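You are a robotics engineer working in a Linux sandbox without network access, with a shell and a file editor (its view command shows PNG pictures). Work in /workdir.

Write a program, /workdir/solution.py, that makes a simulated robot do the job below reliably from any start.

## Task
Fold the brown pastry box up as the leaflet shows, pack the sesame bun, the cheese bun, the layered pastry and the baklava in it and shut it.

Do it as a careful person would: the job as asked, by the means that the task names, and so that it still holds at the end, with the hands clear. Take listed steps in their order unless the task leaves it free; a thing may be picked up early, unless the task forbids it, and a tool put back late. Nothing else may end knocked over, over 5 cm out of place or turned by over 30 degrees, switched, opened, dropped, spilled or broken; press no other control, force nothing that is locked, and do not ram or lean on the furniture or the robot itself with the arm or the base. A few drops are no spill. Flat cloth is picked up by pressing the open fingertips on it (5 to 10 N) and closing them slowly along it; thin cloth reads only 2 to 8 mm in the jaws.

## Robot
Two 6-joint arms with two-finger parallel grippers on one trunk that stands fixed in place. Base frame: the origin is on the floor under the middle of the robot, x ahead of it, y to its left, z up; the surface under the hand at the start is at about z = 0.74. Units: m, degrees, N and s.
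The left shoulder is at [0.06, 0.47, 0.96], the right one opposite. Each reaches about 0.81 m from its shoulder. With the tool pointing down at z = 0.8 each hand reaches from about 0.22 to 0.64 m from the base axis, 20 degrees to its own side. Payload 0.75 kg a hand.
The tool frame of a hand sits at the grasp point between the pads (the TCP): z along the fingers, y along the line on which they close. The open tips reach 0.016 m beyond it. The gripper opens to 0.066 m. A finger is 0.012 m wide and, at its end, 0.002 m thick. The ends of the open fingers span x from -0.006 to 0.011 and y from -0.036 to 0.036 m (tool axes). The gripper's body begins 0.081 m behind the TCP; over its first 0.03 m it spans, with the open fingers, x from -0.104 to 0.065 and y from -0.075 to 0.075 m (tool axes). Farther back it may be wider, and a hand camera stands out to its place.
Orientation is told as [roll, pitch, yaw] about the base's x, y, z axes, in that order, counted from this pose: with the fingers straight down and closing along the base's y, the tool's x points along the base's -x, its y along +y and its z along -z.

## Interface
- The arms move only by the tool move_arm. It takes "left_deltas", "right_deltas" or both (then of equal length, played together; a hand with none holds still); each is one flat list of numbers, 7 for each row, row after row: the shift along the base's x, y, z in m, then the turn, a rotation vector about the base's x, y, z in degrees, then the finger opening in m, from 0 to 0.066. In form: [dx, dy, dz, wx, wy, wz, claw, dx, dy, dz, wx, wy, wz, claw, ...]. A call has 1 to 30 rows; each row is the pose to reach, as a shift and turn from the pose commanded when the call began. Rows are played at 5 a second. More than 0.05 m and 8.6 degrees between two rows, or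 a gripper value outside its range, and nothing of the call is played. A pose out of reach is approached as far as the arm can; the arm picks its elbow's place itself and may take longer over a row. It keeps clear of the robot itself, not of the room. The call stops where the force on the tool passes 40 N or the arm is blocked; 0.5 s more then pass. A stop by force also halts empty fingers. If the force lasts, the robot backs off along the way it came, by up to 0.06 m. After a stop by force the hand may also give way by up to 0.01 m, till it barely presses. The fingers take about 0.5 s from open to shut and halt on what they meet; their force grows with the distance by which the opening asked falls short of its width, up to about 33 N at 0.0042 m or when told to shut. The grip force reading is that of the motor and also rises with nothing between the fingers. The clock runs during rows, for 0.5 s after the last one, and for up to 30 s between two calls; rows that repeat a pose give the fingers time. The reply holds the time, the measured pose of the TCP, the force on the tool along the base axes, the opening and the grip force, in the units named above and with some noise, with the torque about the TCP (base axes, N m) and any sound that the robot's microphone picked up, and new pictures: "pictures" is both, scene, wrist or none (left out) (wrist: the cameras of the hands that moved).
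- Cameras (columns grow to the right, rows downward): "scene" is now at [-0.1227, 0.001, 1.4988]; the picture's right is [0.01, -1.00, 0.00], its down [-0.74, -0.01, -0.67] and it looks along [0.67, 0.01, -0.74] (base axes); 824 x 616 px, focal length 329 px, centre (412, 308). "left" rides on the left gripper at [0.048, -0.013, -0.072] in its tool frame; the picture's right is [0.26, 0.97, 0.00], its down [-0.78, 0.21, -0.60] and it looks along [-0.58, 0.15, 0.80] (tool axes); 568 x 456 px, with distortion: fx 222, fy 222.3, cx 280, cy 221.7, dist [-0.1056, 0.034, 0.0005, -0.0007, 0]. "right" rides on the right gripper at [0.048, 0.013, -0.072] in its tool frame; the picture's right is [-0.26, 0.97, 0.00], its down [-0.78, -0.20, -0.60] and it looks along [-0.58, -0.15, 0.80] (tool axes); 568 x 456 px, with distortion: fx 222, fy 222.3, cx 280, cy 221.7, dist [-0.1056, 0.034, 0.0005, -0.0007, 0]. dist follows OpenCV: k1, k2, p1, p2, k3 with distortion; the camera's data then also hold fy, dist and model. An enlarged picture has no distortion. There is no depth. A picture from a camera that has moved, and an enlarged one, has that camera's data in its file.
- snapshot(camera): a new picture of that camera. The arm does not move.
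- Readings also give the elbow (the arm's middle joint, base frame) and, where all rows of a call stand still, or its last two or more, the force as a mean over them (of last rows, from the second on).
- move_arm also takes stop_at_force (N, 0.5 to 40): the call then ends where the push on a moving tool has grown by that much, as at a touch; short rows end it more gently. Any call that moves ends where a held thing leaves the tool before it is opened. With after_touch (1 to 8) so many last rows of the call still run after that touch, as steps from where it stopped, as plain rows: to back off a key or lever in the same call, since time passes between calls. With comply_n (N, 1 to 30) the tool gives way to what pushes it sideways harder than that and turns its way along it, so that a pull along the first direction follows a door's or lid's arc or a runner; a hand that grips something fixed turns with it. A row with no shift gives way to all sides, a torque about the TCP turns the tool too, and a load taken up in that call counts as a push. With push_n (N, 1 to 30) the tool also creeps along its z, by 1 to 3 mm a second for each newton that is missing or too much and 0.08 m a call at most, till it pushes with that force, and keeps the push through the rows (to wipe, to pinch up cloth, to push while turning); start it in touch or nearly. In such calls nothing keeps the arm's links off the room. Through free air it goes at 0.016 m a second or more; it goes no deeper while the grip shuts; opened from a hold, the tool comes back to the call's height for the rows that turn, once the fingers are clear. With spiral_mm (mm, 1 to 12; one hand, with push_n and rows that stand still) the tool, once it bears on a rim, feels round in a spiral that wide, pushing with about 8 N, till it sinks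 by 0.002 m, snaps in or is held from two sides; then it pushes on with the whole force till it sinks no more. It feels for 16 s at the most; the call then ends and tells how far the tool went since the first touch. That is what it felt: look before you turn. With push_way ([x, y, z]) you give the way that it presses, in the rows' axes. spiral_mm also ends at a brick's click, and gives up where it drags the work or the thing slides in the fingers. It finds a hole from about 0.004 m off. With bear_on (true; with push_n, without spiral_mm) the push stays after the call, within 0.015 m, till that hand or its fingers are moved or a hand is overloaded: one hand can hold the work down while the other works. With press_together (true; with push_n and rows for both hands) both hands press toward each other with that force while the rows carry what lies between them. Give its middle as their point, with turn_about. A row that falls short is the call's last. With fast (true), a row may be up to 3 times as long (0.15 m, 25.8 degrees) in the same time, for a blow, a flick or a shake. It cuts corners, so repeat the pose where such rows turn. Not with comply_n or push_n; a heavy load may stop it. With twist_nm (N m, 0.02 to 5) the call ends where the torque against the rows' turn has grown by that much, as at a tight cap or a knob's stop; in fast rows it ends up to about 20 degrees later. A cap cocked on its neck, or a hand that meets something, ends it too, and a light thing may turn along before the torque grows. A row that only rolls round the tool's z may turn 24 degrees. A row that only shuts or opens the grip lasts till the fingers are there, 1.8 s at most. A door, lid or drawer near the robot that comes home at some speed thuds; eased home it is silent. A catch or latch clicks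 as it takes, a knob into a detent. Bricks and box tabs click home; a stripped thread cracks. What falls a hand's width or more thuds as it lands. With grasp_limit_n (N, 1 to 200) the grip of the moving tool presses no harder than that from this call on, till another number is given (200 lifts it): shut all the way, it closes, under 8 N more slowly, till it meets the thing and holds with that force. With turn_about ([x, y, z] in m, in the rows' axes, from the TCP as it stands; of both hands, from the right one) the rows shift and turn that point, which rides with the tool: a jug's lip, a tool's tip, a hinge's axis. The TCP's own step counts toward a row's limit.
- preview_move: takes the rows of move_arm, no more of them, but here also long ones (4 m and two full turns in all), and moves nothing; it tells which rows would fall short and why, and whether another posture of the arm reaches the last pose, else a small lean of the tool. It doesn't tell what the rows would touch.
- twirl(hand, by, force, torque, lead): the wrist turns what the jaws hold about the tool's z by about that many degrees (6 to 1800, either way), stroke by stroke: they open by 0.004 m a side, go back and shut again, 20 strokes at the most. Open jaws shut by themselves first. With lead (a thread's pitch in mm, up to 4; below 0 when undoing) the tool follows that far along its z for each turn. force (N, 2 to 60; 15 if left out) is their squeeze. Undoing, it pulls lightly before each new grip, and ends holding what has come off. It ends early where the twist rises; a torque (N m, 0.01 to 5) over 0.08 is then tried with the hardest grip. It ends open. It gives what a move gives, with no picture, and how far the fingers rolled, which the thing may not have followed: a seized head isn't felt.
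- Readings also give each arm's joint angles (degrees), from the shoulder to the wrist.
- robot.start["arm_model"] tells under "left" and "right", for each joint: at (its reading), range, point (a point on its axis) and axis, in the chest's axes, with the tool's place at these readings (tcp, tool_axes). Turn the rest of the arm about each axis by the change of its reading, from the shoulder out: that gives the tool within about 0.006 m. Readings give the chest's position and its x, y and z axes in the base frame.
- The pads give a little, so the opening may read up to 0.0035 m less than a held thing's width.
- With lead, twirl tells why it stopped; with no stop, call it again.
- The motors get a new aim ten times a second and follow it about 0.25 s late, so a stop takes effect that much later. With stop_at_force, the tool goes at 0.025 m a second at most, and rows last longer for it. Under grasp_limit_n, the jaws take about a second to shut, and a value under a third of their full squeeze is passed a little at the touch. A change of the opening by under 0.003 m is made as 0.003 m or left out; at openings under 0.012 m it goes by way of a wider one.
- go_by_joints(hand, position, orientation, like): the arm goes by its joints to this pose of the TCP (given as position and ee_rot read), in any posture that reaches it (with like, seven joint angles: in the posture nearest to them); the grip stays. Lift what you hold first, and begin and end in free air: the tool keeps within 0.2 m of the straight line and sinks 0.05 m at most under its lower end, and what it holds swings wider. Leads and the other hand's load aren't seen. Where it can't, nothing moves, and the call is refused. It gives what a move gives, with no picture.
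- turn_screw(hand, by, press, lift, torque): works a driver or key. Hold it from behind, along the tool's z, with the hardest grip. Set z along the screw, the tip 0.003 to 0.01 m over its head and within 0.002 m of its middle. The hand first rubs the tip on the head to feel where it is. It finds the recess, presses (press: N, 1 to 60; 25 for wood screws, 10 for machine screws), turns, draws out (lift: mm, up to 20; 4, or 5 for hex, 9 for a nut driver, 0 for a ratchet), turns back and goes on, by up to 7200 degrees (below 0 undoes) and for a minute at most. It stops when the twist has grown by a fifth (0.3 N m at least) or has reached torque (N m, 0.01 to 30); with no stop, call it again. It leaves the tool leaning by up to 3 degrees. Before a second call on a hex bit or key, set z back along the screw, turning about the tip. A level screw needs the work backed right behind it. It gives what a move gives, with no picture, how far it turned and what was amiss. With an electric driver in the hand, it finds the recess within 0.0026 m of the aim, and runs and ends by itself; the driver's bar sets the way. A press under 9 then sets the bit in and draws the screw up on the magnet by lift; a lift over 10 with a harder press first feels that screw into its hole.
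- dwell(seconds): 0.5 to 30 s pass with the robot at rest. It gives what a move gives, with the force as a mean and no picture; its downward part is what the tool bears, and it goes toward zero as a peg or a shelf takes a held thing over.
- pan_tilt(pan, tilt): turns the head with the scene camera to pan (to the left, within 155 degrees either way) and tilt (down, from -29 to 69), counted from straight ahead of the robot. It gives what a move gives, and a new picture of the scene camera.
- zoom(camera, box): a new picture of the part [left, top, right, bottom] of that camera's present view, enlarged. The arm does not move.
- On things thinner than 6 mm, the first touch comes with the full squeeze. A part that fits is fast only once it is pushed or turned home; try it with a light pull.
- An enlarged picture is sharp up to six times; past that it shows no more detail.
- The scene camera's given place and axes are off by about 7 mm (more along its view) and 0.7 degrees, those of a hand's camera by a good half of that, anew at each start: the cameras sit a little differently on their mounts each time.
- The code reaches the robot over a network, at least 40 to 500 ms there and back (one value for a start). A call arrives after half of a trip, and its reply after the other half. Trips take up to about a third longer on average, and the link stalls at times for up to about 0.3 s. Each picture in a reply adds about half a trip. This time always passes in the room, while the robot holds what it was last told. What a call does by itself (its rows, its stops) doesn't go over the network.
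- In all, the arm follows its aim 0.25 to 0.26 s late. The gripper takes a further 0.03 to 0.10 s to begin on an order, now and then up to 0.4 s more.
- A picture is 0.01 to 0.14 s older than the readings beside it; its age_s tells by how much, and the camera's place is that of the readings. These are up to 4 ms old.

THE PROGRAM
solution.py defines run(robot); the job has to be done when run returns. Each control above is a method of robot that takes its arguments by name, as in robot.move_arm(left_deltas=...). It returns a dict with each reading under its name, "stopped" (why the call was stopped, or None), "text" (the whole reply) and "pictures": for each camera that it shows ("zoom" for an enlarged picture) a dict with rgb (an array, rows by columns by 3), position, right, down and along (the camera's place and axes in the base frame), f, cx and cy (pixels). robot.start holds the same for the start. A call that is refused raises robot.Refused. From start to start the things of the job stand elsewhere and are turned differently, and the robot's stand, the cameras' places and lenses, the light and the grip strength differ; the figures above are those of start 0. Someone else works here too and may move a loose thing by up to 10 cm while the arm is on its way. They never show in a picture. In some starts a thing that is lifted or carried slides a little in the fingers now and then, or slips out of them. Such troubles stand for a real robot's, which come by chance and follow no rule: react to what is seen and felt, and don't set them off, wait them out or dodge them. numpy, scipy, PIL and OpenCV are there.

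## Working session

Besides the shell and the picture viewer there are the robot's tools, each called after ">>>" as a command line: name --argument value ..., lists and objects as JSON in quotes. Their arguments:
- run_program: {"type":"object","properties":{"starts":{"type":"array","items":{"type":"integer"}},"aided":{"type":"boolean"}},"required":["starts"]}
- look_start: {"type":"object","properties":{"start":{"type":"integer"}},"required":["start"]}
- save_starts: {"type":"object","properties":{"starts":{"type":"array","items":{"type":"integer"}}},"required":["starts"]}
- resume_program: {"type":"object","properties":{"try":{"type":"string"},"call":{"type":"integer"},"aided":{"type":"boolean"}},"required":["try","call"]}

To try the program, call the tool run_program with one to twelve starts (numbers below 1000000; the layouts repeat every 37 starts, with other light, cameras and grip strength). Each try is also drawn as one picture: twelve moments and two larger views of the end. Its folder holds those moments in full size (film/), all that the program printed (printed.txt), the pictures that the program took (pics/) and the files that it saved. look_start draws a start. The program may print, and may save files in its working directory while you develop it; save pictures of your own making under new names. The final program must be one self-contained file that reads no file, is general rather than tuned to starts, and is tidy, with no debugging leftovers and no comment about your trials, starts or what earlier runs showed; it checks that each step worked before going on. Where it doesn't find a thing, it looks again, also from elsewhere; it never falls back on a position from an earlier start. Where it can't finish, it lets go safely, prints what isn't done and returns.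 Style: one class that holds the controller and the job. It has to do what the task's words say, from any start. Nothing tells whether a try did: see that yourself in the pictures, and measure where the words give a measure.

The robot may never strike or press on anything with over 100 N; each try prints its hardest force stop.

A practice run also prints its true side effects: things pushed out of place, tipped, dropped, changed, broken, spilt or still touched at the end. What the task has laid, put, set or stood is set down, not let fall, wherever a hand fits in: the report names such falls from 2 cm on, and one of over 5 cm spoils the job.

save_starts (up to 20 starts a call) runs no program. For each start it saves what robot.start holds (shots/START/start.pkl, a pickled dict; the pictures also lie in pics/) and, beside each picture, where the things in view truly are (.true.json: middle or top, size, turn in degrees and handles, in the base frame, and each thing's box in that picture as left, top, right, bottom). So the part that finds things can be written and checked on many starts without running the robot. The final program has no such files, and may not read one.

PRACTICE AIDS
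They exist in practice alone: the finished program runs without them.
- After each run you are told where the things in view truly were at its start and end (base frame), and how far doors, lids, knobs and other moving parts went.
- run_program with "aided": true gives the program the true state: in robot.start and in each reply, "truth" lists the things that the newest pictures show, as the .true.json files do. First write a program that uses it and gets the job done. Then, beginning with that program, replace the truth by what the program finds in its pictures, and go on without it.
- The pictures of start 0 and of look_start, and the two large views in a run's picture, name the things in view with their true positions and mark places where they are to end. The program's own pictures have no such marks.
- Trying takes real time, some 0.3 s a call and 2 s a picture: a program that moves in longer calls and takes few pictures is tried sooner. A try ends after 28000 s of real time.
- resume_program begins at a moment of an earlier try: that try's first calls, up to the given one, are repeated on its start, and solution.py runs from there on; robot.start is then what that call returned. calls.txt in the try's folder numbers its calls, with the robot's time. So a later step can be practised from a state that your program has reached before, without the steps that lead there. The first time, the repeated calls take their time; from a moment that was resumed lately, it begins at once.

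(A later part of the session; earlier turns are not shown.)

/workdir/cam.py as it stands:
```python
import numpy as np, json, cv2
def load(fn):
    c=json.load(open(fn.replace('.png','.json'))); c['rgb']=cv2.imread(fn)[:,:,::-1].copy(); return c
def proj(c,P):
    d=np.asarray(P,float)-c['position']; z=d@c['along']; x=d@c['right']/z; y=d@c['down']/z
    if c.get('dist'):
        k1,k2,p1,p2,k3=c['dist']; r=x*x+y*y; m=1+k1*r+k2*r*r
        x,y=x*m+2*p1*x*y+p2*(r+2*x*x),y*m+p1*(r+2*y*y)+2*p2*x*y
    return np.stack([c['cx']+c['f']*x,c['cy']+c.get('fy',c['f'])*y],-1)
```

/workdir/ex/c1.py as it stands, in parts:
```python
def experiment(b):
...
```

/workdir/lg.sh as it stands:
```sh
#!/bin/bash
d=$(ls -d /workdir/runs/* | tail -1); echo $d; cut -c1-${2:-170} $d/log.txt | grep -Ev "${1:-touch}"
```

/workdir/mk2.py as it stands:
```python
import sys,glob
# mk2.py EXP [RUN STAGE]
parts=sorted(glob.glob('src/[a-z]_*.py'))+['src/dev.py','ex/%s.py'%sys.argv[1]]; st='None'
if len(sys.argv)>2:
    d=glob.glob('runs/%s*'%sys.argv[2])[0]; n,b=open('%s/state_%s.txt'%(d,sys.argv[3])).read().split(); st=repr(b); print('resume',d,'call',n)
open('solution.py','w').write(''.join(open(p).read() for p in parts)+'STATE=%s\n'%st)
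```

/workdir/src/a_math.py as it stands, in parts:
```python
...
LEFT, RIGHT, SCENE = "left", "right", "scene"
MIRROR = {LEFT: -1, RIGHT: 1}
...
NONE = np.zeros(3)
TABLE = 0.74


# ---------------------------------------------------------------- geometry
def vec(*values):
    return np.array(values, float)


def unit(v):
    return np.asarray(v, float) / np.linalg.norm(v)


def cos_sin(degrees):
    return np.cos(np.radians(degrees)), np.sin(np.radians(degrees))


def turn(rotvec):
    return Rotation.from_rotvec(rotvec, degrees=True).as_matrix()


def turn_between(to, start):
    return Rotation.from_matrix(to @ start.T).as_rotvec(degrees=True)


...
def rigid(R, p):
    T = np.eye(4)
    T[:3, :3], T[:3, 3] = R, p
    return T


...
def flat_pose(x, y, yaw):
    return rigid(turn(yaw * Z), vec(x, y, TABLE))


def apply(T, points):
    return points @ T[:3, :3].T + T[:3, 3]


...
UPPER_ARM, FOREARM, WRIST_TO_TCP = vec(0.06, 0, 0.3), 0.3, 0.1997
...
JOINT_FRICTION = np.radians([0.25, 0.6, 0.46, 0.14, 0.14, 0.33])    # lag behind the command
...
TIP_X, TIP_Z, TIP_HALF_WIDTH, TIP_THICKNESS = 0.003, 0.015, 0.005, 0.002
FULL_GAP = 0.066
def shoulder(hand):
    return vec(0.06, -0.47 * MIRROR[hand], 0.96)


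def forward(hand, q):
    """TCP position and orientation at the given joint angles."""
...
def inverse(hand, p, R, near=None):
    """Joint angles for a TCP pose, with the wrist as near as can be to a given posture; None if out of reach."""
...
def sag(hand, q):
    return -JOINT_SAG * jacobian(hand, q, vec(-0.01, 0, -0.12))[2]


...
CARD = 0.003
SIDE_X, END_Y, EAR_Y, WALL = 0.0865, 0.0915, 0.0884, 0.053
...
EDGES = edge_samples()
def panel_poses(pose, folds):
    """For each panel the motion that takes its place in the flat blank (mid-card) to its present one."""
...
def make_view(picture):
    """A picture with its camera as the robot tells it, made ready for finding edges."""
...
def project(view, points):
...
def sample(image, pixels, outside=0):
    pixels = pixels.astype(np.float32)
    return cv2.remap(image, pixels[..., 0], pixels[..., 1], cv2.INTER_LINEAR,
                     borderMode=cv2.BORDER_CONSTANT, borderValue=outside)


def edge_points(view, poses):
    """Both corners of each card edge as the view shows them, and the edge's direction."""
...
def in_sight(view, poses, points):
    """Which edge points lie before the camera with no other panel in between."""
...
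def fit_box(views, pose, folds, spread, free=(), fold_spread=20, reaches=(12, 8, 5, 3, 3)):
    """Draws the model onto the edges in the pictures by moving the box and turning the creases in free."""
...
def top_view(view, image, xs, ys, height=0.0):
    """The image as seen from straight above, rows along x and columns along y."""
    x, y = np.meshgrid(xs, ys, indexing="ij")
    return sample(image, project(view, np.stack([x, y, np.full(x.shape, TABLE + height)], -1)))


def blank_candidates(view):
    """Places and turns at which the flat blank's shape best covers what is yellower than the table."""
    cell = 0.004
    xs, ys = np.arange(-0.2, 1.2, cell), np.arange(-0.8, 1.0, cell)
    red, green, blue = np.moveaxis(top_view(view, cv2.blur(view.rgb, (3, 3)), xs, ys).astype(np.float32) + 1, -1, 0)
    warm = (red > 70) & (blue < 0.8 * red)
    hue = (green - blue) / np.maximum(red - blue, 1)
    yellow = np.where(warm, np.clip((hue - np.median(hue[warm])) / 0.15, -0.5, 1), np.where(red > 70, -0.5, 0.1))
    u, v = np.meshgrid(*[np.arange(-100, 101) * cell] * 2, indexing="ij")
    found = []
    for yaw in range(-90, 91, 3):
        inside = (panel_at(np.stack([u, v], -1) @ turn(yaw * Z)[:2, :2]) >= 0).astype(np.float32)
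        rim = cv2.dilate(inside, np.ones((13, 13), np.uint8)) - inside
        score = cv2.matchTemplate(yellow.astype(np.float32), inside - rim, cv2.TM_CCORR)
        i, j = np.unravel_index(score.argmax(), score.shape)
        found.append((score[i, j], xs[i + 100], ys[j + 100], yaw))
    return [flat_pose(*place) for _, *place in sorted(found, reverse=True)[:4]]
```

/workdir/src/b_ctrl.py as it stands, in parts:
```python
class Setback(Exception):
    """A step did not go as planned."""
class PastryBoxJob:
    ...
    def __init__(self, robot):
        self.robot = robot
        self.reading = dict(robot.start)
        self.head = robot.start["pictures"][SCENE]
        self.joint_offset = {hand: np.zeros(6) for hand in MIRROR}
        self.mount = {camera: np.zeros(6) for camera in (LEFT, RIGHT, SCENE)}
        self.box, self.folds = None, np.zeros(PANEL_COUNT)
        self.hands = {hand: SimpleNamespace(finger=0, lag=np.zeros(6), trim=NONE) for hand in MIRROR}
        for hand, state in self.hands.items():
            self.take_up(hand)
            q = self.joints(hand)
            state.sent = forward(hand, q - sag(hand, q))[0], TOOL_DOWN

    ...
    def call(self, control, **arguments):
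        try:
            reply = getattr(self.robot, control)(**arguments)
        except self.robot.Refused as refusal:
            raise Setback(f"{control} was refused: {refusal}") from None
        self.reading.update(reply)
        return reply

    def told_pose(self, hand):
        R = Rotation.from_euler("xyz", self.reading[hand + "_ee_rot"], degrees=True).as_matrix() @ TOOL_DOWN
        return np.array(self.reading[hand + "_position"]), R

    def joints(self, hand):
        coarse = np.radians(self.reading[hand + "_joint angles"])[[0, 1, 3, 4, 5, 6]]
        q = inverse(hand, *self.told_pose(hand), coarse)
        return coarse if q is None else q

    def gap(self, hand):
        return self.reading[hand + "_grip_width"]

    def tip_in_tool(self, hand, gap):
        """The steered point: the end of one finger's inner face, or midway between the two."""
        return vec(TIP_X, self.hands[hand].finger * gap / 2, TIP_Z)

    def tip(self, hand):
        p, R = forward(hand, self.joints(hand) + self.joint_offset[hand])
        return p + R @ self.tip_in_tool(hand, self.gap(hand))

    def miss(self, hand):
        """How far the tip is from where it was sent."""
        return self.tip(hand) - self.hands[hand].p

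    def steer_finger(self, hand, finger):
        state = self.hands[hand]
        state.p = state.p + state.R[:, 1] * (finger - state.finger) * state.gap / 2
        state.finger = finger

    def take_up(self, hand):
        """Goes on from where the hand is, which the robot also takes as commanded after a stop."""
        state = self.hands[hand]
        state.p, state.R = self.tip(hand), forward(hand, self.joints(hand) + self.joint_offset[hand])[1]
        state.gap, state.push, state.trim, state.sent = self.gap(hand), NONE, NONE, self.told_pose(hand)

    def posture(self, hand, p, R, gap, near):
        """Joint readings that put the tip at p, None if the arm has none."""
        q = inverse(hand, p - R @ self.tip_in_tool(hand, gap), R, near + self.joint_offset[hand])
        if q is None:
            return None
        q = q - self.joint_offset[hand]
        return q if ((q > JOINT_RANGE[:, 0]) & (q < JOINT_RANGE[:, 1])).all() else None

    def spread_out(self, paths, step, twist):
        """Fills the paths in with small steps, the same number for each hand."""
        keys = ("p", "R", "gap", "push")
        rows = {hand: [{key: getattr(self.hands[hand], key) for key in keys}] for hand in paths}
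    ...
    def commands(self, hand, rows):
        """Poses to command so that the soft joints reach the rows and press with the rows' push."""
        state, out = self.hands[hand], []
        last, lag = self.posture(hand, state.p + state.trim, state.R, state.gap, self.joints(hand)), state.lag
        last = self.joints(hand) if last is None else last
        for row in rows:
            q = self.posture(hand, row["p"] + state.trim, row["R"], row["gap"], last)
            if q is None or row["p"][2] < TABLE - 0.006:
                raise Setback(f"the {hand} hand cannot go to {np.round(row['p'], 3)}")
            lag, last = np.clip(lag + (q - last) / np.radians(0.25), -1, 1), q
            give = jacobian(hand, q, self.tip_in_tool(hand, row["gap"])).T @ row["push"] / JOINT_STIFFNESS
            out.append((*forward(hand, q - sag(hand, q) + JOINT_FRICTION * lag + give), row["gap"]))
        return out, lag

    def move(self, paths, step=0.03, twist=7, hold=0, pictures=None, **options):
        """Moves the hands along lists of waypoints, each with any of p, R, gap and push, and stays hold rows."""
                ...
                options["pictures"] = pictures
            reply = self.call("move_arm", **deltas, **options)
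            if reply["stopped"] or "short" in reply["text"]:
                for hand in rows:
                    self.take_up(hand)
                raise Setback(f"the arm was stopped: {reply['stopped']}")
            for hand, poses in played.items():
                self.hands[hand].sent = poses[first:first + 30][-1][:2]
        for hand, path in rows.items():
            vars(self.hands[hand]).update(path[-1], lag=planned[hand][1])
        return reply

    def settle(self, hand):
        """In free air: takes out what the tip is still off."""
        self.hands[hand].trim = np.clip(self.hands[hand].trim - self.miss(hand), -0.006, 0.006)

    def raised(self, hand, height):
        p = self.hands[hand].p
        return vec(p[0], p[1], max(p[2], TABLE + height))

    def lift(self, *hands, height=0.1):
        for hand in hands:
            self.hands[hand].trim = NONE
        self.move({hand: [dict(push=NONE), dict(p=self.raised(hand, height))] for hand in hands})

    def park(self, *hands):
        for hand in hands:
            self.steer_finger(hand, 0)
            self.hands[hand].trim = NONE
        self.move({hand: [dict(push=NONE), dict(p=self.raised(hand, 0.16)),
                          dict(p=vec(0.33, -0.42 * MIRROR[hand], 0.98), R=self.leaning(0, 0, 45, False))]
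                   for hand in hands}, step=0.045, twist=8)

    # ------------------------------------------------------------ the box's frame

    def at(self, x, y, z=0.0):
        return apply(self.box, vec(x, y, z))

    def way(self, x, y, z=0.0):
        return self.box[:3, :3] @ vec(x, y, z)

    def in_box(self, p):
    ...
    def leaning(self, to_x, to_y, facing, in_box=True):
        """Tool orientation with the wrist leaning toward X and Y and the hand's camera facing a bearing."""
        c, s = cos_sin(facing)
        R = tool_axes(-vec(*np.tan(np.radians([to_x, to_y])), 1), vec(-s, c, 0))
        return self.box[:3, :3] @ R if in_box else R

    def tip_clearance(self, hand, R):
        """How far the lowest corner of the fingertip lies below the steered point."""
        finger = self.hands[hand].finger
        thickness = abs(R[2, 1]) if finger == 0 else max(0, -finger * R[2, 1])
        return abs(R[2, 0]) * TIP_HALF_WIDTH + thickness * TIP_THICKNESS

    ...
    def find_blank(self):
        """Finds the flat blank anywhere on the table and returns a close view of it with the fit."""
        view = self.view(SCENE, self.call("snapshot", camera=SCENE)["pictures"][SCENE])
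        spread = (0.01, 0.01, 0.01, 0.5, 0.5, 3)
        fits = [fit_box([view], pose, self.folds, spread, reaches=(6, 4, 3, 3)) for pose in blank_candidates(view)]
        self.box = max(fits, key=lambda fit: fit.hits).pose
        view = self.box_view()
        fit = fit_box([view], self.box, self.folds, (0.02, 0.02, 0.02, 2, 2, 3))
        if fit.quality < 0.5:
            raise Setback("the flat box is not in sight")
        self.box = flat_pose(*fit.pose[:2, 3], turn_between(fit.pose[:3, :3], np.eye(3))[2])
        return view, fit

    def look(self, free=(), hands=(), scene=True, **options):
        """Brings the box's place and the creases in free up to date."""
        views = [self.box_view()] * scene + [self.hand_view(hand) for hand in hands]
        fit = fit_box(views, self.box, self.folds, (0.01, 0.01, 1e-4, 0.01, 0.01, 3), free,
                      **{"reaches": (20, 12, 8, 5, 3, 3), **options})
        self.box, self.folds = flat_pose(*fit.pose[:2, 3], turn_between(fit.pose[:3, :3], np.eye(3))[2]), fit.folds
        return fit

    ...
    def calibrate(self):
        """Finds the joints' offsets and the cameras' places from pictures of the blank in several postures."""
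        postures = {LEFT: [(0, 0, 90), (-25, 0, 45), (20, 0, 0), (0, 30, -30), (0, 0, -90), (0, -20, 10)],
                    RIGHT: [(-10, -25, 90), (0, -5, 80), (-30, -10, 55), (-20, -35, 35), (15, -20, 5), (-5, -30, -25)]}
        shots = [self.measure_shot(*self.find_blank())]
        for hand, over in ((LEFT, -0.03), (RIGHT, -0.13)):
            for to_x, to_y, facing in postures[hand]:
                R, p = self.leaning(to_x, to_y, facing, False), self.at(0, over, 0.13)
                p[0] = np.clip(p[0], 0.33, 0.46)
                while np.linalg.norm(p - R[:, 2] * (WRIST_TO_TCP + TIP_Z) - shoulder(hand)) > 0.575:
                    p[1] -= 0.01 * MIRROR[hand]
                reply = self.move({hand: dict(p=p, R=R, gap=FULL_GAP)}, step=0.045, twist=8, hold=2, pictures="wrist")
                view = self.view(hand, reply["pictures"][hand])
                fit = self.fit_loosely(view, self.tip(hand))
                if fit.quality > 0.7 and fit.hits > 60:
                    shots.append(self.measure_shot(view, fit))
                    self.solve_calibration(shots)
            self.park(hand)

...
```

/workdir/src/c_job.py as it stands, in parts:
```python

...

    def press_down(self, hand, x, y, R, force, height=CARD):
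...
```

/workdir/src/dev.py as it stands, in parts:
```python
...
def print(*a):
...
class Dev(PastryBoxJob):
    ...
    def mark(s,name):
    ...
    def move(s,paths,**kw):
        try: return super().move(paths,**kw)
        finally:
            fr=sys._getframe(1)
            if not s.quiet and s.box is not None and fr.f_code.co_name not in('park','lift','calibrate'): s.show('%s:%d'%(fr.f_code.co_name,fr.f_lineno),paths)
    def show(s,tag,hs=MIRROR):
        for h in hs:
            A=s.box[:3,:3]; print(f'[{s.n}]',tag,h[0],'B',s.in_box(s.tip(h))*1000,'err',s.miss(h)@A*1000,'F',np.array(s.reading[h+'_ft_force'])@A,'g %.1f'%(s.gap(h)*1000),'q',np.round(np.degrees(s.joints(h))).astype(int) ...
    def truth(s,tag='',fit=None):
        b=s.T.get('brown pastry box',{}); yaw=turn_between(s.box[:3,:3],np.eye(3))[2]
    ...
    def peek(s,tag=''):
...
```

```bash
cd /workdir
for s in 0 9 18; do echo == $s; cut -c1-200 runs/020_start$s/log.txt; done
```

```text
== 0
shot scene q 0.99 hits 447 None
shot left q 0.98 hits 260 [ 46.  31.  78.  -0.  70. 135.]
shot left q 1.00 hits 240 [ 56.  25.  95. -29.  51. 113.]
shot left q 0.99 hits 294 [42. 47. 52. 11. 97. 41.]
shot left q 1.00 hits 189 [ 38.  24.  97.  32.  47. -18.]
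shot left q 1.00 hits 163 [ 48.  34.  73.  -2.  74. -43.]
shot left q 0.99 hits 264 [ 53.  48.  51. -14.  99.  62.]
shot right q 0.95 hits 288 [ 51.  34.  78.  12.  43. -44.]
shot right q 0.95 hits 306 [ 52.  48.  49.   5.  78. -27.]
shot right q 0.96 hits 158 [ 62.  36.  77. -27.  47.  29.]
shot right q 0.92 hits 262 [51. 29. 93. 21. 21. -3.]
shot right q 0.95 hits 226 [45. 48. 51. 27. 77. 39.]
shot right q 0.97 hits 245 [48. 33. 82. 27. 41. 61.]
cal cost 21.2 [0.3 0.9 1.9 0.6 1.8 1.4 1.2 0.7 0.6 3.  2.5 1.5 1. ]
left [-0.1 -0.1 -0.2  2.  -1.5  0.1] [-1.2 -1.8 -5.6  0.4  0.1  0.1]
right [ 0.3  0.  -0.1 -2.6  1.  -1.3] [-0.2  1.9 -3.   0.3  0.1  0. ]
scene [ 4.9  5.9 -2.5  0.1  0.7  0.6]
  > cal [17] true [0.399, 0.134, 0.741] 0.0 tilt 0 est-true [ 1.5 -4.4] 0.1  
===== cal call 17 t 45.3
  > look:experiment [18] true [0.399, 0.134, 0.741] 0.0 tilt 0 est-true [ 1.3 -4.4] 0.0 q 0.99 
[19] press_down:684 l B [-1.7 50.3 12.6] err [-1.7  0.3 -2.4] F [ 0.1 -0.   2.4] g 0.0 q [ 41  35  97  -2  49 131]
[20] press_down:687 l B [-2.4 51.3  3.8] err [-2.4  1.3  0.8] F [-3.6  3.4 13.1] g 0.0 q [ 40  37  97  -2  48 131]
clear 0.0
[21] experiment:756 l B [-2.2 51.6  3.9] err [-2.2  1.6  0.9] F [-3.2  3.3 29.2] g 0.0 q [ 40  37  97  -2  48 131]
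loaded: tip err [-1.6 -0.1 -1.3] [ 0.1 -0.1 -0.5] 1.0 90.0
[24] press_down:684 l B [ 48.8 -29.7  15.1] err [-1.2  0.3 -1.9] F [-1.4  1.1  1. ] g 0.0 q [ 35  48  74  24  58 109]
[25] press_down:687 l B [ 49.4 -30.2   5.5] err [-0.6 -0.2  0.5] F [-4.1  3.7  9.6] g 0.0 q [ 35  50  74  24  58 108]
clear 0.002017313411944343
[26] experiment:756 l B [ 49.8 -29.8   5.3] err [-0.2  0.2  0.3] F [ 3.3 -1.2 30.2] g 0.0 q [ 35  50  74  24  58 108]
loaded: tip err [-2.2  0.9 -1.6] [ 0.2 -0.  -0.2] 0.9918699 122.0
[29] press_down:684 r B [  -1.6 -169.4   15.9] err [-1.6  0.6 -2.1] F [ 0.2 -1.3  1.7] g 0.0 q [ 45  39  99  63  19 -87]
[30] press_down:687 r B [  -0.  -167.4    8.7] err [-0.   2.6  2.7] F [-3.5 -4.2 10.2] g 0.0 q [ 45  41  98  65  19 -90]
clear 0.00299052448934237
[31] experiment:756 r B [  -0.  -167.2    8. ] err [-0.   2.8  2. ] F [-2.6 -2.7 28.7] g 0.0 q [ 45  41  98  65  19 -90]
loaded: tip err [-2.6  0.9 -1.2] [ 0.1 -0.6 -0.7] 0.81580144 124.001816
  > look:experiment [34] true [0.402, 0.135, 0.742] 1.0 tilt 0 est-true [ 0.5 -4.3] 0.3 q 0.99 
== 9
shot scene q 0.99 hits 443 None
shot left q 0.99 hits 243 [ 31.  24.  90.  -0.  66. 120.]
shot left q 0.99 hits 139 [ 36.  14. 111. -23.  35. 101.]
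shot left q 0.94 hits 294 [26. 38. 70. 11. 89. 30.]
shot left q 0.98 hits 172 [ 17.  20. 104.  39.  51. -33.]
shot left q 0.96 hits 162 [ 30.  24.  90.   3.  64. -55.]
shot left q 1.00 hits 218 [ 37.  33.  78. -14.  80.  57.]
shot right q 0.96 hits 303 [ 50.  50.  49.  11.  56. -43.]
shot right q 0.95 hits 240 [ 43.  47.  50.   6.  77. -37.]
shot right q 0.97 hits 122 [ 58.  51.  49. -21.  56.  16.]
shot right q 1.00 hits 247 [52. 52. 48. 12. 40.  7.]
shot right q 0.97 hits 145 [35. 49. 51. 27. 80. 28.]
shot right q 0.96 hits 183 [46. 50. 50. 23. 54. 65.]
cal cost 23.3 [0.6 1.  1.2 1.1 1.1 0.7 0.8 1.2 1.5 1.6 1.9 3.  1.1]
left [ 1.   0.3 -0.2 -2.5  1.1 -4.8] [ 4.3  1.4 -4.9  0.3  0.2  0.2]
right [ 0.7 -0.1  0.2 -2.6  1.4  0.8] [ 2.8 -0.2  0.5  0.3  0.   0. ]
scene [ 6.   9.9 -3.1  0.6 -0.5  0. ]
  > cal [17] true [0.442, 0.266, 0.741] 16.0 tilt 0 est-true [-3.9 -0.4] 15.6  
===== cal call 17 t 52.7
  > look:experiment [18] true [0.442, 0.266, 0.741] 16.0 tilt 0 est-true [-4.4 -0.4] 15.6 q 0.99 
[19] press_down:684 l B [-2.1 50.7  8.8] err [-2.1  0.7 -6.2] F [2.  0.2 0.8] g 0.0 q [ 22  29 111   3  39 133]
[20] press_down:687 l B [-3.  51.5  3.7] err [-3.   1.5  0.7] F [0.2 0.7 5. ] g 0.0 q [ 22  30 111   3  39 133]
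clear 0.0
[21] experiment:756 l B [-2.9 51.6  3.4] err [-2.9  1.6  0.4] F [-0.5 -1.1 23.2] g 0.0 q [ 22  30 111   2  39 133]
loaded: tip err [-1.7 -0.3 -0. ] [ 0.2 -0.5 -0.4] 0.99861157 67.90559
[24] press_down:684 l B [ 46.6 -29.1  12.8] err [-3.4  0.9 -4.2] F [ 0.9 -0.2  0.8] g 0.0 q [ 16  40  91  32  49 106]
[25] press_down:687 l B [ 47.1 -30.    5.1] err [-2.9  0.   0.1] F [-6.   3.8  9.5] g 0.0 q [ 16  42  90  32  49 106]
clear 0.0020173134119443425
[26] experiment:756 l B [ 47.5 -29.9   4.5] err [-2.5  0.1 -0.5] F [-3.1  2.7 28.8] g 0.0 q [ 16  42  90  31  49 106]
loaded: tip err [-1.9 -0.1 -0.2] [ 0.1 -0.4 -0.1] 0.9774279 124.13335
[28] press_down:684 r B [-290.5 -630.2  236.6] err [-2.8  1.3 -3.4] F [2.  0.1 0.7] g 66.0 q [ 10 -14 119   3  74 -35]
Traceback (most recent call last):
  File "solution.py", line 749, in run
    try: experiment(b)
         ~~~~~~~~~~^^^
  File "solution.py", line 755, in experiment
    b.press_down(h,x,y,R,5); print('clear',b.tip_clearance(h,R))
    ~~~~~~~~~~~~^^^^^^^^^^^
  File "solution.py", line 684, in press_down
    self.move({hand: [dict(p=vec(*spot[:2], max(self.hands[hand].p[2], TABLE + 0.1)), R=R, gap=0.0),
    ~~~~~~~~~^^^^^^^^^^^^^^^^^^^^^^^^^^^^^^^^^^^^^^^^^^^^^^^^^^^^^^^^^^^^^^^^^^^^^^^^^^^^^^^^^^^^^^^
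  File "solution.py", line 718, in move
    try: return super().move(paths,**kw)
                ~~~~~~~~~~~~^^^^^^^^^^^^
  File "solution.py", line 484, in move
    planned = {hand: self.commands(hand, path) for hand, path in rows.items()}
                     ~~~~~~~~~~~~~^^^^^^^^^^^^
  File "solution.py", line 474, in commands
    raise Setback(f"the {hand} hand cannot go to {np.round(row['p'], 3)}")
<run_path>.Setback: the right hand cannot go to [0.5 0.1 1. ]

== 18
Traceback (most recent call last):
  File "solution.py", line 749, in run
    try: experiment(b)
         ~~~~~~~~~~^^^
  File "solution.py", line 752, in experiment
    b.park(LEFT,RIGHT); b.calibrate(); b.mark('cal'); b.look()
                        ~~~~~~~~~~~^^
  File "solution.py", line 744, in calibrate
    super().calibrate(); print('cal cost %.1f'%s.sol[0],s.sol[2])
    ~~~~~~~~~~~~~~~~~^^
  File "solution.py", line 616, in calibrate
    shots = [self.measure_shot(*self.find_blank())]
                                ~~~~~~~~~~~~~~~^^
  File "solution.py", line 598, in find_blank
    raise Setback("the flat box is not in sight")
<run_path>.Setback: the flat box is not in sight
```

```bash
cd /workdir; ls runs/020_start18/pics; cat > t6.py <<'E'
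import sys; sys.path.insert(0,'src')
from a_math import *
import cam,json,time,glob
def draw(v,pose,folds,scale=1):
    im=cv2.resize(v.rgb[:,:,::-1].copy(),None,fx=scale,fy=scale,interpolation=cv2.INTER_CUBIC); P=panel_poses(pose,folds); A,B,_=edge_points(v,P); ok=in_sight(v,P,A)&(~EDGES.crease|(np.abs(folds[EDGES.panel])>25))
    hid=sample(v.hidden,project(v,A)[None],1)[0]>.01
    for p,h in zip(project(v,A[ok]),hid[ok]):
        if np.abs(p).max()<5000: cv2.circle(im,tuple(np.round(((p+.5)*scale-.5)*8).astype(int)),8,(0,255,0) if h else (0,0,255),-1,cv2.LINE_AA,3)
    return im
if __name__=='__main__':
    f=sorted(glob.glob('runs/020_start18/pics/*scene.png'))[-1]; v=make_view(cam.load(f)); C=blank_candidates(v)
    fits=[fit_box([v],c,np.zeros(15),(0.01, 0.01, 0.01, 0.5, 0.5, 3),reaches=(6,4,3,3)) for c in C]
    for c,f in zip(C,fits): print(c[:2,3],turn_between(c[:3,:3],np.eye(3))[2],f.pose[:3,3],f.hits,f.quality)
    b=max(fits,key=lambda f:f.hits)
    z=make_view(cam.load(sorted(glob.glob('runs/020_start18/pics/*zoom.png'))[-1])); g=fit_box([z],b.pose,np.zeros(15),(0.02, 0.02, 0.02, 2, 2, 3)); print(g.pose[:3,3],g.quality,g.hits,z.rgb.shape)
    a=draw(v,b.pose,np.zeros(15)); c=draw(z,g.pose,np.zeros(15)); cv2.imwrite('m.png',np.hstack([a,cv2.resize(c,a.shape[1::-1])]))
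E
python3 t6.py
```

```text
000_left.json
000_left.png
000_right.json
000_right.png
000_scene.json
000_scene.png
002_scene.json
002_scene.png
003_zoom.json
003_zoom.png
[0.344 0.124] 6.000000000000002 [0.34350035 0.12904261 0.73559383] 107.00419 0.3074833
[0.34  0.124] 3.0000000000000004 [0.34059563 0.12913071 0.73738044] 111.42029 0.32109594
[0.316 0.124] -3.0000000000000004 [0.3216777  0.12039172 0.73317304] 127.715805 0.41198647
[0.316 0.124] 0.0 [0.32075093 0.12572941 0.73755734] 112.6885 0.3499643
[0.32222381 0.12251889 0.73867964] 0.16440478 58.692505 (616, 824, 3)
```

View /workdir/m.png

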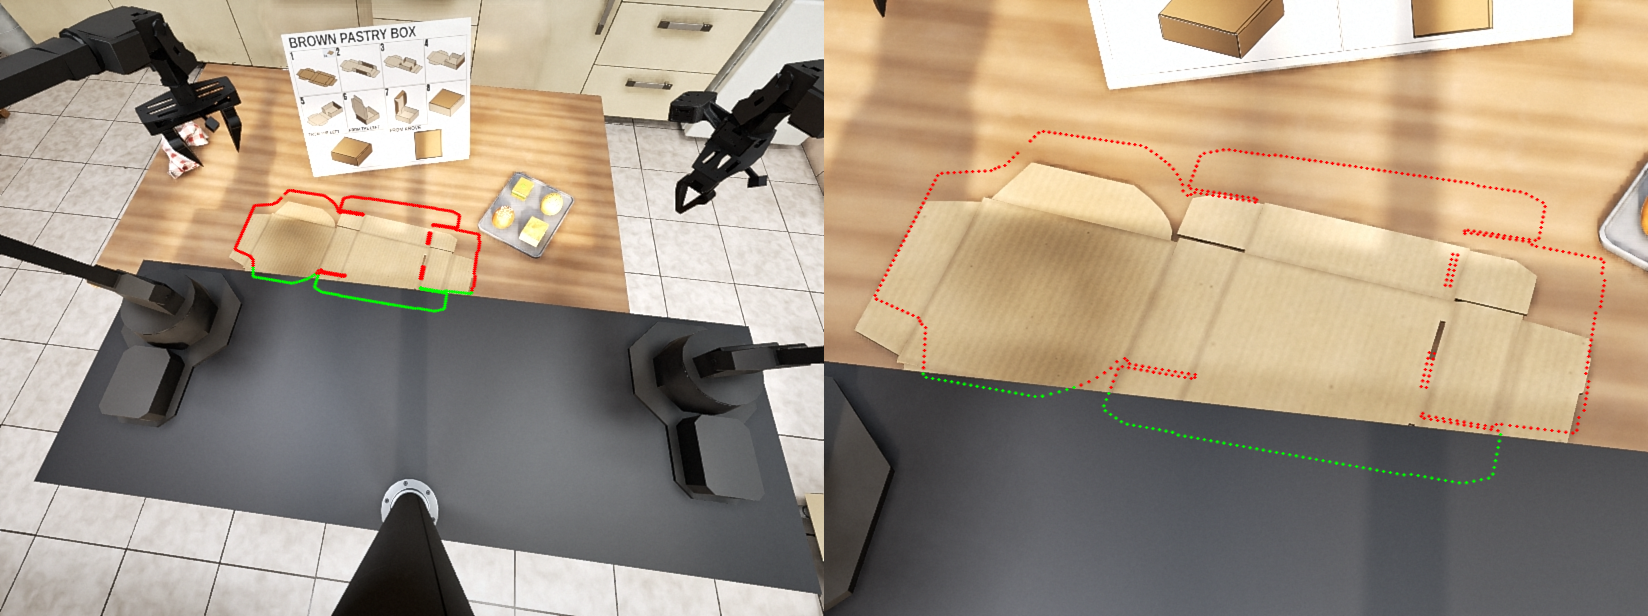

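```bash
cd /workdir; python3 - <<'E'
s=open('src/a_math.py').read()
s=s.replace("""    warm = (red > 70) & (blue < 0.8 * red)
""","""    unseen = (top_view(view, 1 - view.hidden, xs, ys) < 0.5) | (xs < PLATFORM_X + 0.05)[:, None]
    warm = ~unseen & (blue < 0.8 * red)
""").replace("np.where(red > 70, -0.5, 0.1))","np.where(unseen, 0.1, -0.5))").replace("TABLE = 0.74\n","TABLE = 0.74\nPLATFORM_X, PLATFORM_Z = 0.18, 0.833      # front edge and top of the plate that carries the arms\n")
open('src/a_math.py','w').write(s)
s=open('src/b_ctrl.py').read()
s=s.replace("SimpleNamespace(finger=0, lag=np.zeros(6), trim=NONE)","SimpleNamespace(finger=0, lag=np.zeros(6), trim=np.zeros(6))")
s=s.replace("""        state.gap, state.push, state.trim, state.sent = self.gap(hand), NONE, NONE, self.told_pose(hand)""","""        state.q, state.gap, state.push, state.sent = self.joints(hand), self.gap(hand), NONE, self.told_pose(hand)""")
s=s.replace("""        last, lag = self.posture(hand, state.p + state.trim, state.R, state.gap, self.joints(hand)), state.lag
        last = self.joints(hand) if last is None else last
        for row in rows:
            q = self.posture(hand, row["p"] + state.trim, row["R"], row["gap"], last)""","""        last, lag = state.q, state.lag
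        for row in rows:
            q = self.posture(hand, row["p"], row["R"], row["gap"], last)""")
s=s.replace("q - sag(hand, q) + JOINT_FRICTION * lag + give), row[\"gap\"]))\n        return out, lag","q - sag(hand, q) + JOINT_FRICTION * lag + give + state.trim), row[\"gap\"]))\n        return out, dict(rows[-1], q=last, lag=lag)")
s=s.replace("""        for hand, path in rows.items():
            vars(self.hands[hand]).update(path[-1], lag=planned[hand][1])""","""        for hand, (_, reached) in planned.items():
            vars(self.hands[hand]).update(reached)""")
s=s.replace("""        self.hands[hand].trim = np.clip(self.hands[hand].trim - self.miss(hand), -0.006, 0.006)
""","""        state = self.hands[hand]
        state.trim = np.clip(state.trim + state.q - self.joints(hand), -0.02, 0.02)

    def travel(self, goals, **options):
        \"\"\"Long moves through free air, evenly in the joints and never lower than their ends.\"\"\"
        paths = {}
        for hand, goal in goals.items():
            state = self.hands[hand]
            goal = {"R": state.R, "gap": state.gap, **goal}
            q = self.posture(hand, goal["p"], goal["R"], goal["gap"], vec(*state.q[:3], 0, 1, 0), unwound=True)
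            if q is None:
                raise Setback(f"the {hand} hand cannot reach {np.round(goal['p'], 3)}")
            paths[hand], state.trim = [], np.zeros(6)
            count = 2 + int(np.abs(q - state.q).max() / np.radians(7))
            for share in np.arange(1, count + 1) / count:
                p, R = forward(hand, state.q + (q - state.q) * share + self.joint_offset[hand])
                p = p + R @ self.tip_in_tool(hand, goal["gap"])
                p[2] = max(p[2], min(state.p[2], goal["p"][2]))
                paths[hand].append(dict(p=p, R=R, gap=goal["gap"], push=NONE))
        return self.move(paths, step=0.047, twist=8.2, **options)
""")
s=s.replace("""    def posture(self, hand, p, R, gap, near):
        \"\"\"Joint readings that put the tip at p, None if the arm has none.\"\"\"
        q = inverse(hand, p - R @ self.tip_in_tool(hand, gap), R, near + self.joint_offset[hand])""","""    def posture(self, hand, p, R, gap, near=None):
        \"\"\"Joint readings that put the tip at p, None if the arm has none.\"\"\"
        q = inverse(hand, p - R @ self.tip_in_tool(hand, gap), R, near)""").replace(""", vec(*state.q[:3], 0, 1, 0), unwound=True)""",")")
a=s.index("    def lift(self"); b=s.index("    # ------------------------------------------------------------ the box's frame")
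s=s[:a]+'''    def lift(self, *hands, height=0.1):
        self.move({hand: [dict(push=NONE), dict(p=self.raised(hand, height))] for hand in hands})

    def park(self, *hands):
        for hand in hands:
            self.steer_finger(hand, 0)
        if any(self.hands[hand].p[2] < TABLE + 0.09 for hand in hands):
            self.lift(*hands)
        self.travel({hand: dict(p=vec(0.33, -0.44 * MIRROR[hand], 1.0), R=self.leaning(0, 0, 45, False)) for hand in hands})

'''+s[b:]
s=s.replace("""reply = self.move({hand: dict(p=p, R=R, gap=FULL_GAP)}, step=0.045, twist=8, hold=2, pictures="wrist")""","""reply = self.travel({hand: dict(p=p, R=R, gap=FULL_GAP)}, hold=2, pictures="wrist")""")
s=s.replace("""        view = self.view(SCENE, self.call("snapshot", camera=SCENE)["pictures"][SCENE])
        spread""","""        self.head = self.call("pan_tilt", pan=8, tilt=54)["pictures"][SCENE]
        view = self.view(SCENE, self.head)
        spread""")
s=s.replace("""    def tip_clearance(self""",'''    def reaching(self, hand, points, facing, lean=(0, 0), reach=0.575):
        """The orientation with the least added lean toward the shoulder that brings all points within reach."""
        toward = unit((shoulder(hand) - np.mean(points, 0))[:2]) @ self.box[:2, :2]
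        for extra in np.arange(0, 1.3, 0.05):
            R = self.leaning(*np.degrees(np.arctan(np.tan(np.radians(lean)) + extra * toward)), facing)
            if np.linalg.norm(np.array(points) - R[:, 2] * (WRIST_TO_TCP + TIP_Z) - shoulder(hand), axis=1).max() < reach:
                return R
        raise Setback(f"the box is out of the {hand} hand's reach")

    def tip_clearance(self''')
open('src/b_ctrl.py','w').write(s)
s=open('src/dev.py').read()
s=s.replace("""            fr=sys._getframe(1)
""","""            fr=sys._getframe(1)
            if fr.f_code.co_name=='travel':
                with open('joints.txt','a') as f:
                    for h in paths: f.write(' '.join(map(str,[MIRROR[h],*s.hands[h].q,*s.hands[h].lag,*s.joints(h)]))+'\\n')
""").replace("('park','lift','calibrate')","('park','lift','calibrate','travel')")
open('src/dev.py','w').write(s)
E
cat > src/c_job.py <<'E'

    # ------------------------------------------------------------ holding and dragging

    def hover(self, hand, p, R, gap, finger=0, height=0.1):
        """Brings the tip to p from above."""
        if self.hands[hand].p[2] < TABLE + height - 0.005:
            self.lift(hand, height=height)
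        self.steer_finger(hand, finger)
        self.travel({hand: dict(p=vec(p[0], p[1], max(p[2], TABLE + height)), R=R, gap=gap)})
        self.move({hand: dict(p=p)}, hold=1)
        self.settle(hand)

    def press_down(self, hand, x, y, R, force, height=CARD):
        """Sets the shut fingertips on the card and leaves them pressing."""
        self.steer_finger(hand, 0)
        spot = self.at(x, y, height + self.tip_clearance(hand, R))
        self.hover(hand, spot + 0.014 * Z, R, 0.0)
        self.move({hand: [dict(p=spot), dict(push=-force / 2 * Z), dict(push=-force * Z)]}, step=0.005)

    def drag(self, goal, spots, force=9):
        """Slides the box to a pose under a fingertip of each hand."""
        shift, twist = goal[:3, 3] - self.box[:3, 3], turn_between(goal[:3, :3], self.box[:3, :3])
        count = 2 + int((np.linalg.norm(shift) + np.radians(abs(twist[2])) * 0.2) / 0.012)
        poses = [rigid(turn(twist * share) @ self.box[:3, :3], self.box[:3, 3] + shift * share)
                 for share in np.linspace(0, 1, count + 1)]
        paths = {}
        for hand, (x, y) in spots.items():
            track = np.array([apply(pose, vec(x, y, CARD)) for pose in poses])
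            R = self.reaching(hand, track, 45 if hand == LEFT else 20, (0, -12 * MIRROR[hand]))
            self.press_down(hand, x, y, R, force)
            track[:, 2] = self.hands[hand].p[2]
            paths[hand] = [dict(p=b, push=force * (0.45 * unit(b - a) - Z)) for a, b in zip(track, track[1:])]
            paths[hand].append(dict(push=-force * Z))
        self.move(paths, step=0.02)
        self.box = goal
        self.park(*spots)

    # ------------------------------------------------------------ folding

    def pry(self, hand, hinge, out, length, R, force, top, holder=None):
        """Pushes one open finger against the edge of a flat panel and lifts the edge by friction."""
        finger = int(np.sign(R[:, 1] @ self.way(*out)))
        self.steer_finger(hand, finger)
        low = self.tip_clearance(hand, R)
        inward = -self.way(*out)
        edge = self.at(*(hinge + out * length))
        self.hover(hand, edge - inward * 0.01 + 0.014 * Z, R, FULL_GAP, finger)
        self.move({hand: [dict(p=edge - inward * 0.01 + low * Z), dict(push=-2 * Z), dict(p=edge + low * Z),
                          dict(push=inward * force / 2 - 2 * Z), dict(push=inward * force - Z)]}, step=0.005)
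        start = self.tip(hand)
        arc = []
        for angle in np.arange(3, top + 1, 3):
            c, s = cos_sin(angle)
            arc.append(dict(p=start + length * ((1 - c) * inward + s * Z), push=force * (c * inward - s * Z * 0.5)))
        self.move({hand: arc}, pictures="wrist")
E
cat > ex/c2.py <<'E'
def experiment(b):
    b.park(LEFT,RIGHT); b.calibrate(); b.mark('cal')
    b.drag(flat_pose(0.40,0.19,0),{RIGHT:(0,-0.18),LEFT:(0,0.2)}); b.look(); b.mark('station')
    b.press_down(RIGHT,0.0,-0.06,b.reaching(RIGHT,[b.at(0,-0.06)],0,(-10,-30)),25)
    for e,name in ((1,7),(-1,8)):
      for lean,N in ((10,8),(10,8)):
        b.pry(LEFT,vec(e*SIDE_X,0.0,0),e*X,0.0535,b.leaning(e*lean,0,90),N,30); b.truth('lifted')
        b.move({LEFT:[dict(push=NONE),dict(p=b.at(e*0.155,0,0.04))]}); b.lift(LEFT); b.peek('released')
    b.park(LEFT,RIGHT); b.peek('end')
E
python3 mk2.py c2; python3 -c "import solution"
```

```text
(no output)
```

>>> run_program --starts '[7]' --aided true

```text
start 7: the program ran to its end; ended at 153 s after 61 calls; force stops 0; side effects: none; picture: runs/021_start7/film.png
truly, at the start (base frame, m): brown pastry box middle [0.502, 0.209, 0.741], turned 5.0 degrees; sesame bun middle [0.556, -0.139, 0.759], turned 137.0 degrees; brown pastry box inside top [0.502, 0.211, 0.743], turned 5.0 degrees; cheese bun middle [0.425, -0.159, 0.759], turned 137.0 degrees; layered pastry middle [0.496, -0.083, 0.757], turned 137.0 degrees; baklava middle [0.484, -0.215, 0.756], turned 137.0 degrees; brown pastry box left front ear middle [0.401, 0.082, 0.741], turned to -0.0 degrees (shut 90.0, open 0.0); brown pastry box left side middle [0.39, 0.199, 0.741], turned to 0.0 degrees (shut 90.0, open 0.0); brown pastry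 box front wall middle [0.514, 0.092, 0.741], turned to -0.0 degrees (shut 90.0, open 0.0); brown pastry box wall top middle [0.517, 0.062, 0.741], turned to -0.0 degrees (shut 90.0, open 0.0); brown pastry box inner wall middle [0.519, 0.033, 0.741], turned to -0.0 degrees (shut 90.0, open 0.0); brown pastry box left back ear middle [0.379, 0.316, 0.741], turned to 0.0 degrees (shut 90.0, open 0.0); pastry pan middle [0.49, -0.149, 0.744], turned 137.0 degrees; brown pastry box back wall middle [0.491, 0.327, 0.741], turned to -0.0 degrees (shut 90.0, open 0.0); brown pastry box right front ear middle [0.626, 0.103, 0.741], turned to -0.0 degrees (shut 90.0, open 0.0); brown pastry box right side middle [0.615, 0.22, 0.741], turned to 0.0 degrees (shut 90.0, open 0.0)
truly, at the end (base frame, m): brown pastry box middle [0.412, 0.196, 0.742], turned 4.0 degrees; sesame bun middle [0.556, -0.139, 0.759], turned 137.0 degrees; brown pastry box inside top [0.412, 0.197, 0.743], turned 4.0 degrees; cheese bun middle [0.425, -0.159, 0.759], turned 137.0 degrees; layered pastry middle [0.496, -0.083, 0.757], turned 137.0 degrees; baklava middle [0.484, -0.215, 0.756], turned 137.0 degrees; brown pastry box left lid wing middle [0.292, 0.422, 0.742], turned to 0.1 degrees (shut 90.0, open 0.0); brown pastry box lid middle [0.395, 0.426, 0.741], turned to -0.0 degrees (shut 90.0, open 0.0); brown pastry box lid flap middle [0.387, 0.535, 0.742], turned to 0.0 degrees (shut 90.0, open 0.0); brown pastry box left back ear middle [0.291, 0.305, 0.749], turned to 0.0 degrees (shut 90.0, open 0.0); brown pastry box back wall middle [0.403, 0.314, 0.742], turned to 0.0 degrees (shut 90.0, open 0.0); brown pastry box right lid wing middle [0.497, 0.437, 0.742], turned to 0.0 degrees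 (shut 90.0, open 0.0); brown pastry box right back ear middle [0.516, 0.321, 0.742], turned to 0.0 degrees (shut 90.0, open 0.0); brown pastry box left side middle [0.3, 0.188, 0.749], turned to 16.0 degrees (shut 90.0, open 0.0); brown pastry box right side middle [0.525, 0.204, 0.742], turned to 0.0 degrees (shut 90.0, open 0.0); pastry pan middle [0.49, -0.149, 0.744], turned 137.0 degrees
truly, parts that move: brown pastry box left front ear turns from 90 (shut) to 0 (open) degrees: -0 at the start, -0 to -0 on the way, 0 at the end; brown pastry box left side turns from 90 (shut) to 0 (open) degrees: 0 at the start, 0 to 40.4 on the way, 16 at the end; brown pastry box front wall turns from 90 (shut) to 0 (open) degrees: -0 at the start, -0 to 0.1 on the way, 0.1 at the end; brown pastry box wall top turns from 90 (shut) to 0 (open) degrees: -0 at the start, -0 to -0 on the way, -0 at the end; brown pastry box inner wall turns from 90 (shut) to 0 (open) degrees: -0 at the start, -0 to -0 on the way, 0 at the end; brown pastry box left back ear turns from 90 (shut) to 0 (open) degrees: 0 at the start, 0 to 0 on the way, 0 at the end; brown pastry box back wall turns from 90 (shut) to 0 (open) degrees: -0 at the start, -0 to -0 on the way, 0 at the end; brown pastry box right front ear turns from 90 (shut) to 0 (open) degrees: -0 at the start, -0 to -0 on the way, 0 at the end
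```

```bash
cd /workdir; ./lg.sh '^shot' 190
```

```text
/workdir/runs/021_start7
cal cost 40.9 [0.5 1.3 1.9 1.2 1.8 2.1 1.2 2.1 2.8 2.3 2.3 2.4 1.5]
left [-1.4 -0.1 -0.1  4.4 -0.9 -3.1] [-4.  -1.1  2.1  0.3  0.   0.2]
right [-1.9 -0.3 -0.5  3.7  2.3 -0.7] [ 1.3 -4.9 -7.5 -0.4  0.4  0.2]
scene [-8.5  1.8  8.8  0.4  0.3  0.9]
  > cal [17] true [0.502, 0.209, 0.741] 5.0 tilt 0 est-true [ 5.5 -2.2] 4.9  
===== cal call 17 t 62.6
[19] hover:713 r B [  -0.6 -177.8   18.8] err [-0.6  2.2 -1. ] F [-0.6 -0.4  1.4] g 0.0 q [46 63 48 13 39  5]
[20] press_down:721 r B [   0.7 -177.9    8.2] err [0.7 2.1 2.4] F [ 1.5  1.  12.8] g 0.0 q [46 64 48 14 37  5]
[22] hover:713 l B [ -1.4 200.   15.8] err [-1.4  0.  -2.3] F [-1.  -0.4  0.4] g 0.0 q [  4  33 102  13  46  44]
[23] press_down:721 l B [ -2.3 200.3   5.8] err [-2.3  0.3  1.7] F [-5.8  1.  18.6] g 0.0 q [  4  35 102  13  45  43]
[24] drag:737 r B [-120.4 -191.6    7.8] err [ 3.5 -4.7  2. ] F [4.2 3.3 5.5] g 0.0 q [54 45 88 18 16  6]
[24] drag:737 l B [-87.7 193.6   5.8] err [3.8 1.9 1.7] F [3.1 1.3 5.9] g 0.0 q [  7  25 123  18  33  40]
  > look:experiment [27] true [0.417, 0.193, 0.742] 1.0 tilt 0 est-true [ 3.8 -2.4] 0.7 q 0.99 
===== station call 27 t 85.9
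[29] hover:713 r B [ -0.1 -59.3  20.9] err [-0.1  0.7  1.4] F [-4.3 -6.7  2.5] g 0.0 q [58 63 50 14 29 39]
[30] press_down:721 r B [  0.7 -59.8   6.1] err [0.7 0.2 0.6] F [-0.6 -0.7 26.2] g 0.0 q [58 65 49 14 28 38]
[32] hover:713 l B [148.5  -2.6  14.5] err [-1.5 -2.6  0.5] F [ 0.3 -0.4  2.9] g 66.0 q [ 30  62  42   0  85 121]
[33] pry:751 l B [140.7   0.4   2. ] err [0.7 0.4 1.6] F [15.5 -2.1  2. ] g 66.0 q [ 30  61  48   1  81 121]
[34] pry:758 l B [114.8 -11.1  14.8] err [-18.7 -11.5 -14. ] F [ 6.6 -5.  -2.8] g 66.0 q [ 32  58  52   1  83 121]
  > lifted [34] true [0.413, 0.195, 0.741] 3.0 tilt 0 est-true [ 7.8 -4.4] 0.7  
[35] experiment:832 l B [157.7   4.   40.1] err [2.7 4.  0.1] F [-8.3  3.7  1.2] g 66.0 q [ 29  62  38   0  89 121]
  > released [37] true [0.413, 0.195, 0.741] 3.0 tilt 0 est-true [ 3.4 -2.4] 2.6 q 0.99 
[39] hover:713 l B [151.3   3.4  12.8] err [ 1.3  3.4 -1.2] F [0.6 0.3 1.5] g 66.0 q [ 29  60  48   0  82 122]
[40] pry:751 l B [140.9   1.7   1.7] err [0.9 1.7 1.3] F [12.2 -0.4  2.2] g 66.0 q [ 29  58  53   1  78 122]
[41] pry:758 l B [110.7 -15.6  15.2] err [-23.  -17.3 -13.2] F [ 7.4 -5.2 -3.1] g 66.0 q [ 32  56  55   2  81 122]
  > lifted [41] true [0.41, 0.195, 0.741] 4.0 tilt 0 est-true [ 6.4 -2.4] 2.6  
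[42] experiment:832 l B [154.1  -1.5  41.5] err [-0.9 -1.5  1.5] F [-6.5  4.2  0.5] g 66.0 q [ 29  59  44   1  87 122]
  > released [44] true [0.41, 0.196, 0.741] 4.0 tilt 0 est-true [ 3.6 -2.4] 3.7 q 0.98 
[46] hover:713 l B [-150.6    2.4   10.4] err [-0.6  2.4 -3.6] F [ 1.2 -0.1  1.7] g 66.0 q [ 56  23 122 -22  32 166]
[47] pry:751 l B [-137.4   -0.1    0.5] err [ 2.6 -0.1  0.2] F [-9.6  0.4  2.1] g 66.0 q [ 55  26 120 -21  31 164]
[48] pry:758 l B [-131.4    0.1   25.6] err [-1.2  0.2 -1.7] F [-6.1 -0.4 -5. ] g 66.0 q [ 54  22 119 -19  35 160]
  > lifted [48] true [0.411, 0.196, 0.741] 4.0 tilt 0 est-true [ 2.6 -2.4] 3.7  S-=28/0
[49] experiment:832 l B [-156.5   -0.8   40.9] err [-1.5 -0.8  0.9] F [ 2.7 -2.2 -1.9] g 66.0 q [ 57  18 122 -19  37 163]
  > released [51] true [0.411, 0.196, 0.741] 4.0 tilt 0 est-true [ 3.6 -2.6] 3.4 q 0.99 S-=8/8
[53] hover:713 l B [-151.     1.7   10.6] err [-1.   1.7 -3.4] F [ 0.9 -0.9  1.7] g 66.0 q [ 56  23 122 -21  32 166]
[54] pry:751 l B [-136.2    0.3    2.2] err [3.8 0.3 1.8] F [-8.6  2.5  1.4] g 66.0 q [ 54  25 120 -21  31 164]
[55] pry:758 l B [-125.4    0.7   29.1] err [3.6 0.5 0.2] F [-4.  -1.9 -6.4] g 66.0 q [ 53  22 118 -19  36 159]
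  > lifted [55] true [0.411, 0.196, 0.741] 4.0 tilt 0 est-true [ 3.6 -2.6] 3.4  S-=40/8
[56] experiment:832 l B [-154.2    0.1   41.3] err [0.8 0.1 1.3] F [ 2.3 -3.1 -2.4] g 66.0 q [ 57  18 122 -19  37 163]
  > released [58] true [0.412, 0.196, 0.741] 4.0 tilt 0 est-true [ 2.6 -2.5] 3.4 q 0.99 S-=16/16
  > end [61] true [0.412, 0.196, 0.742] 4.0 tilt 0 est-true [ 3.  -2.1] 3.5 q 0.99 S-=16/16
```

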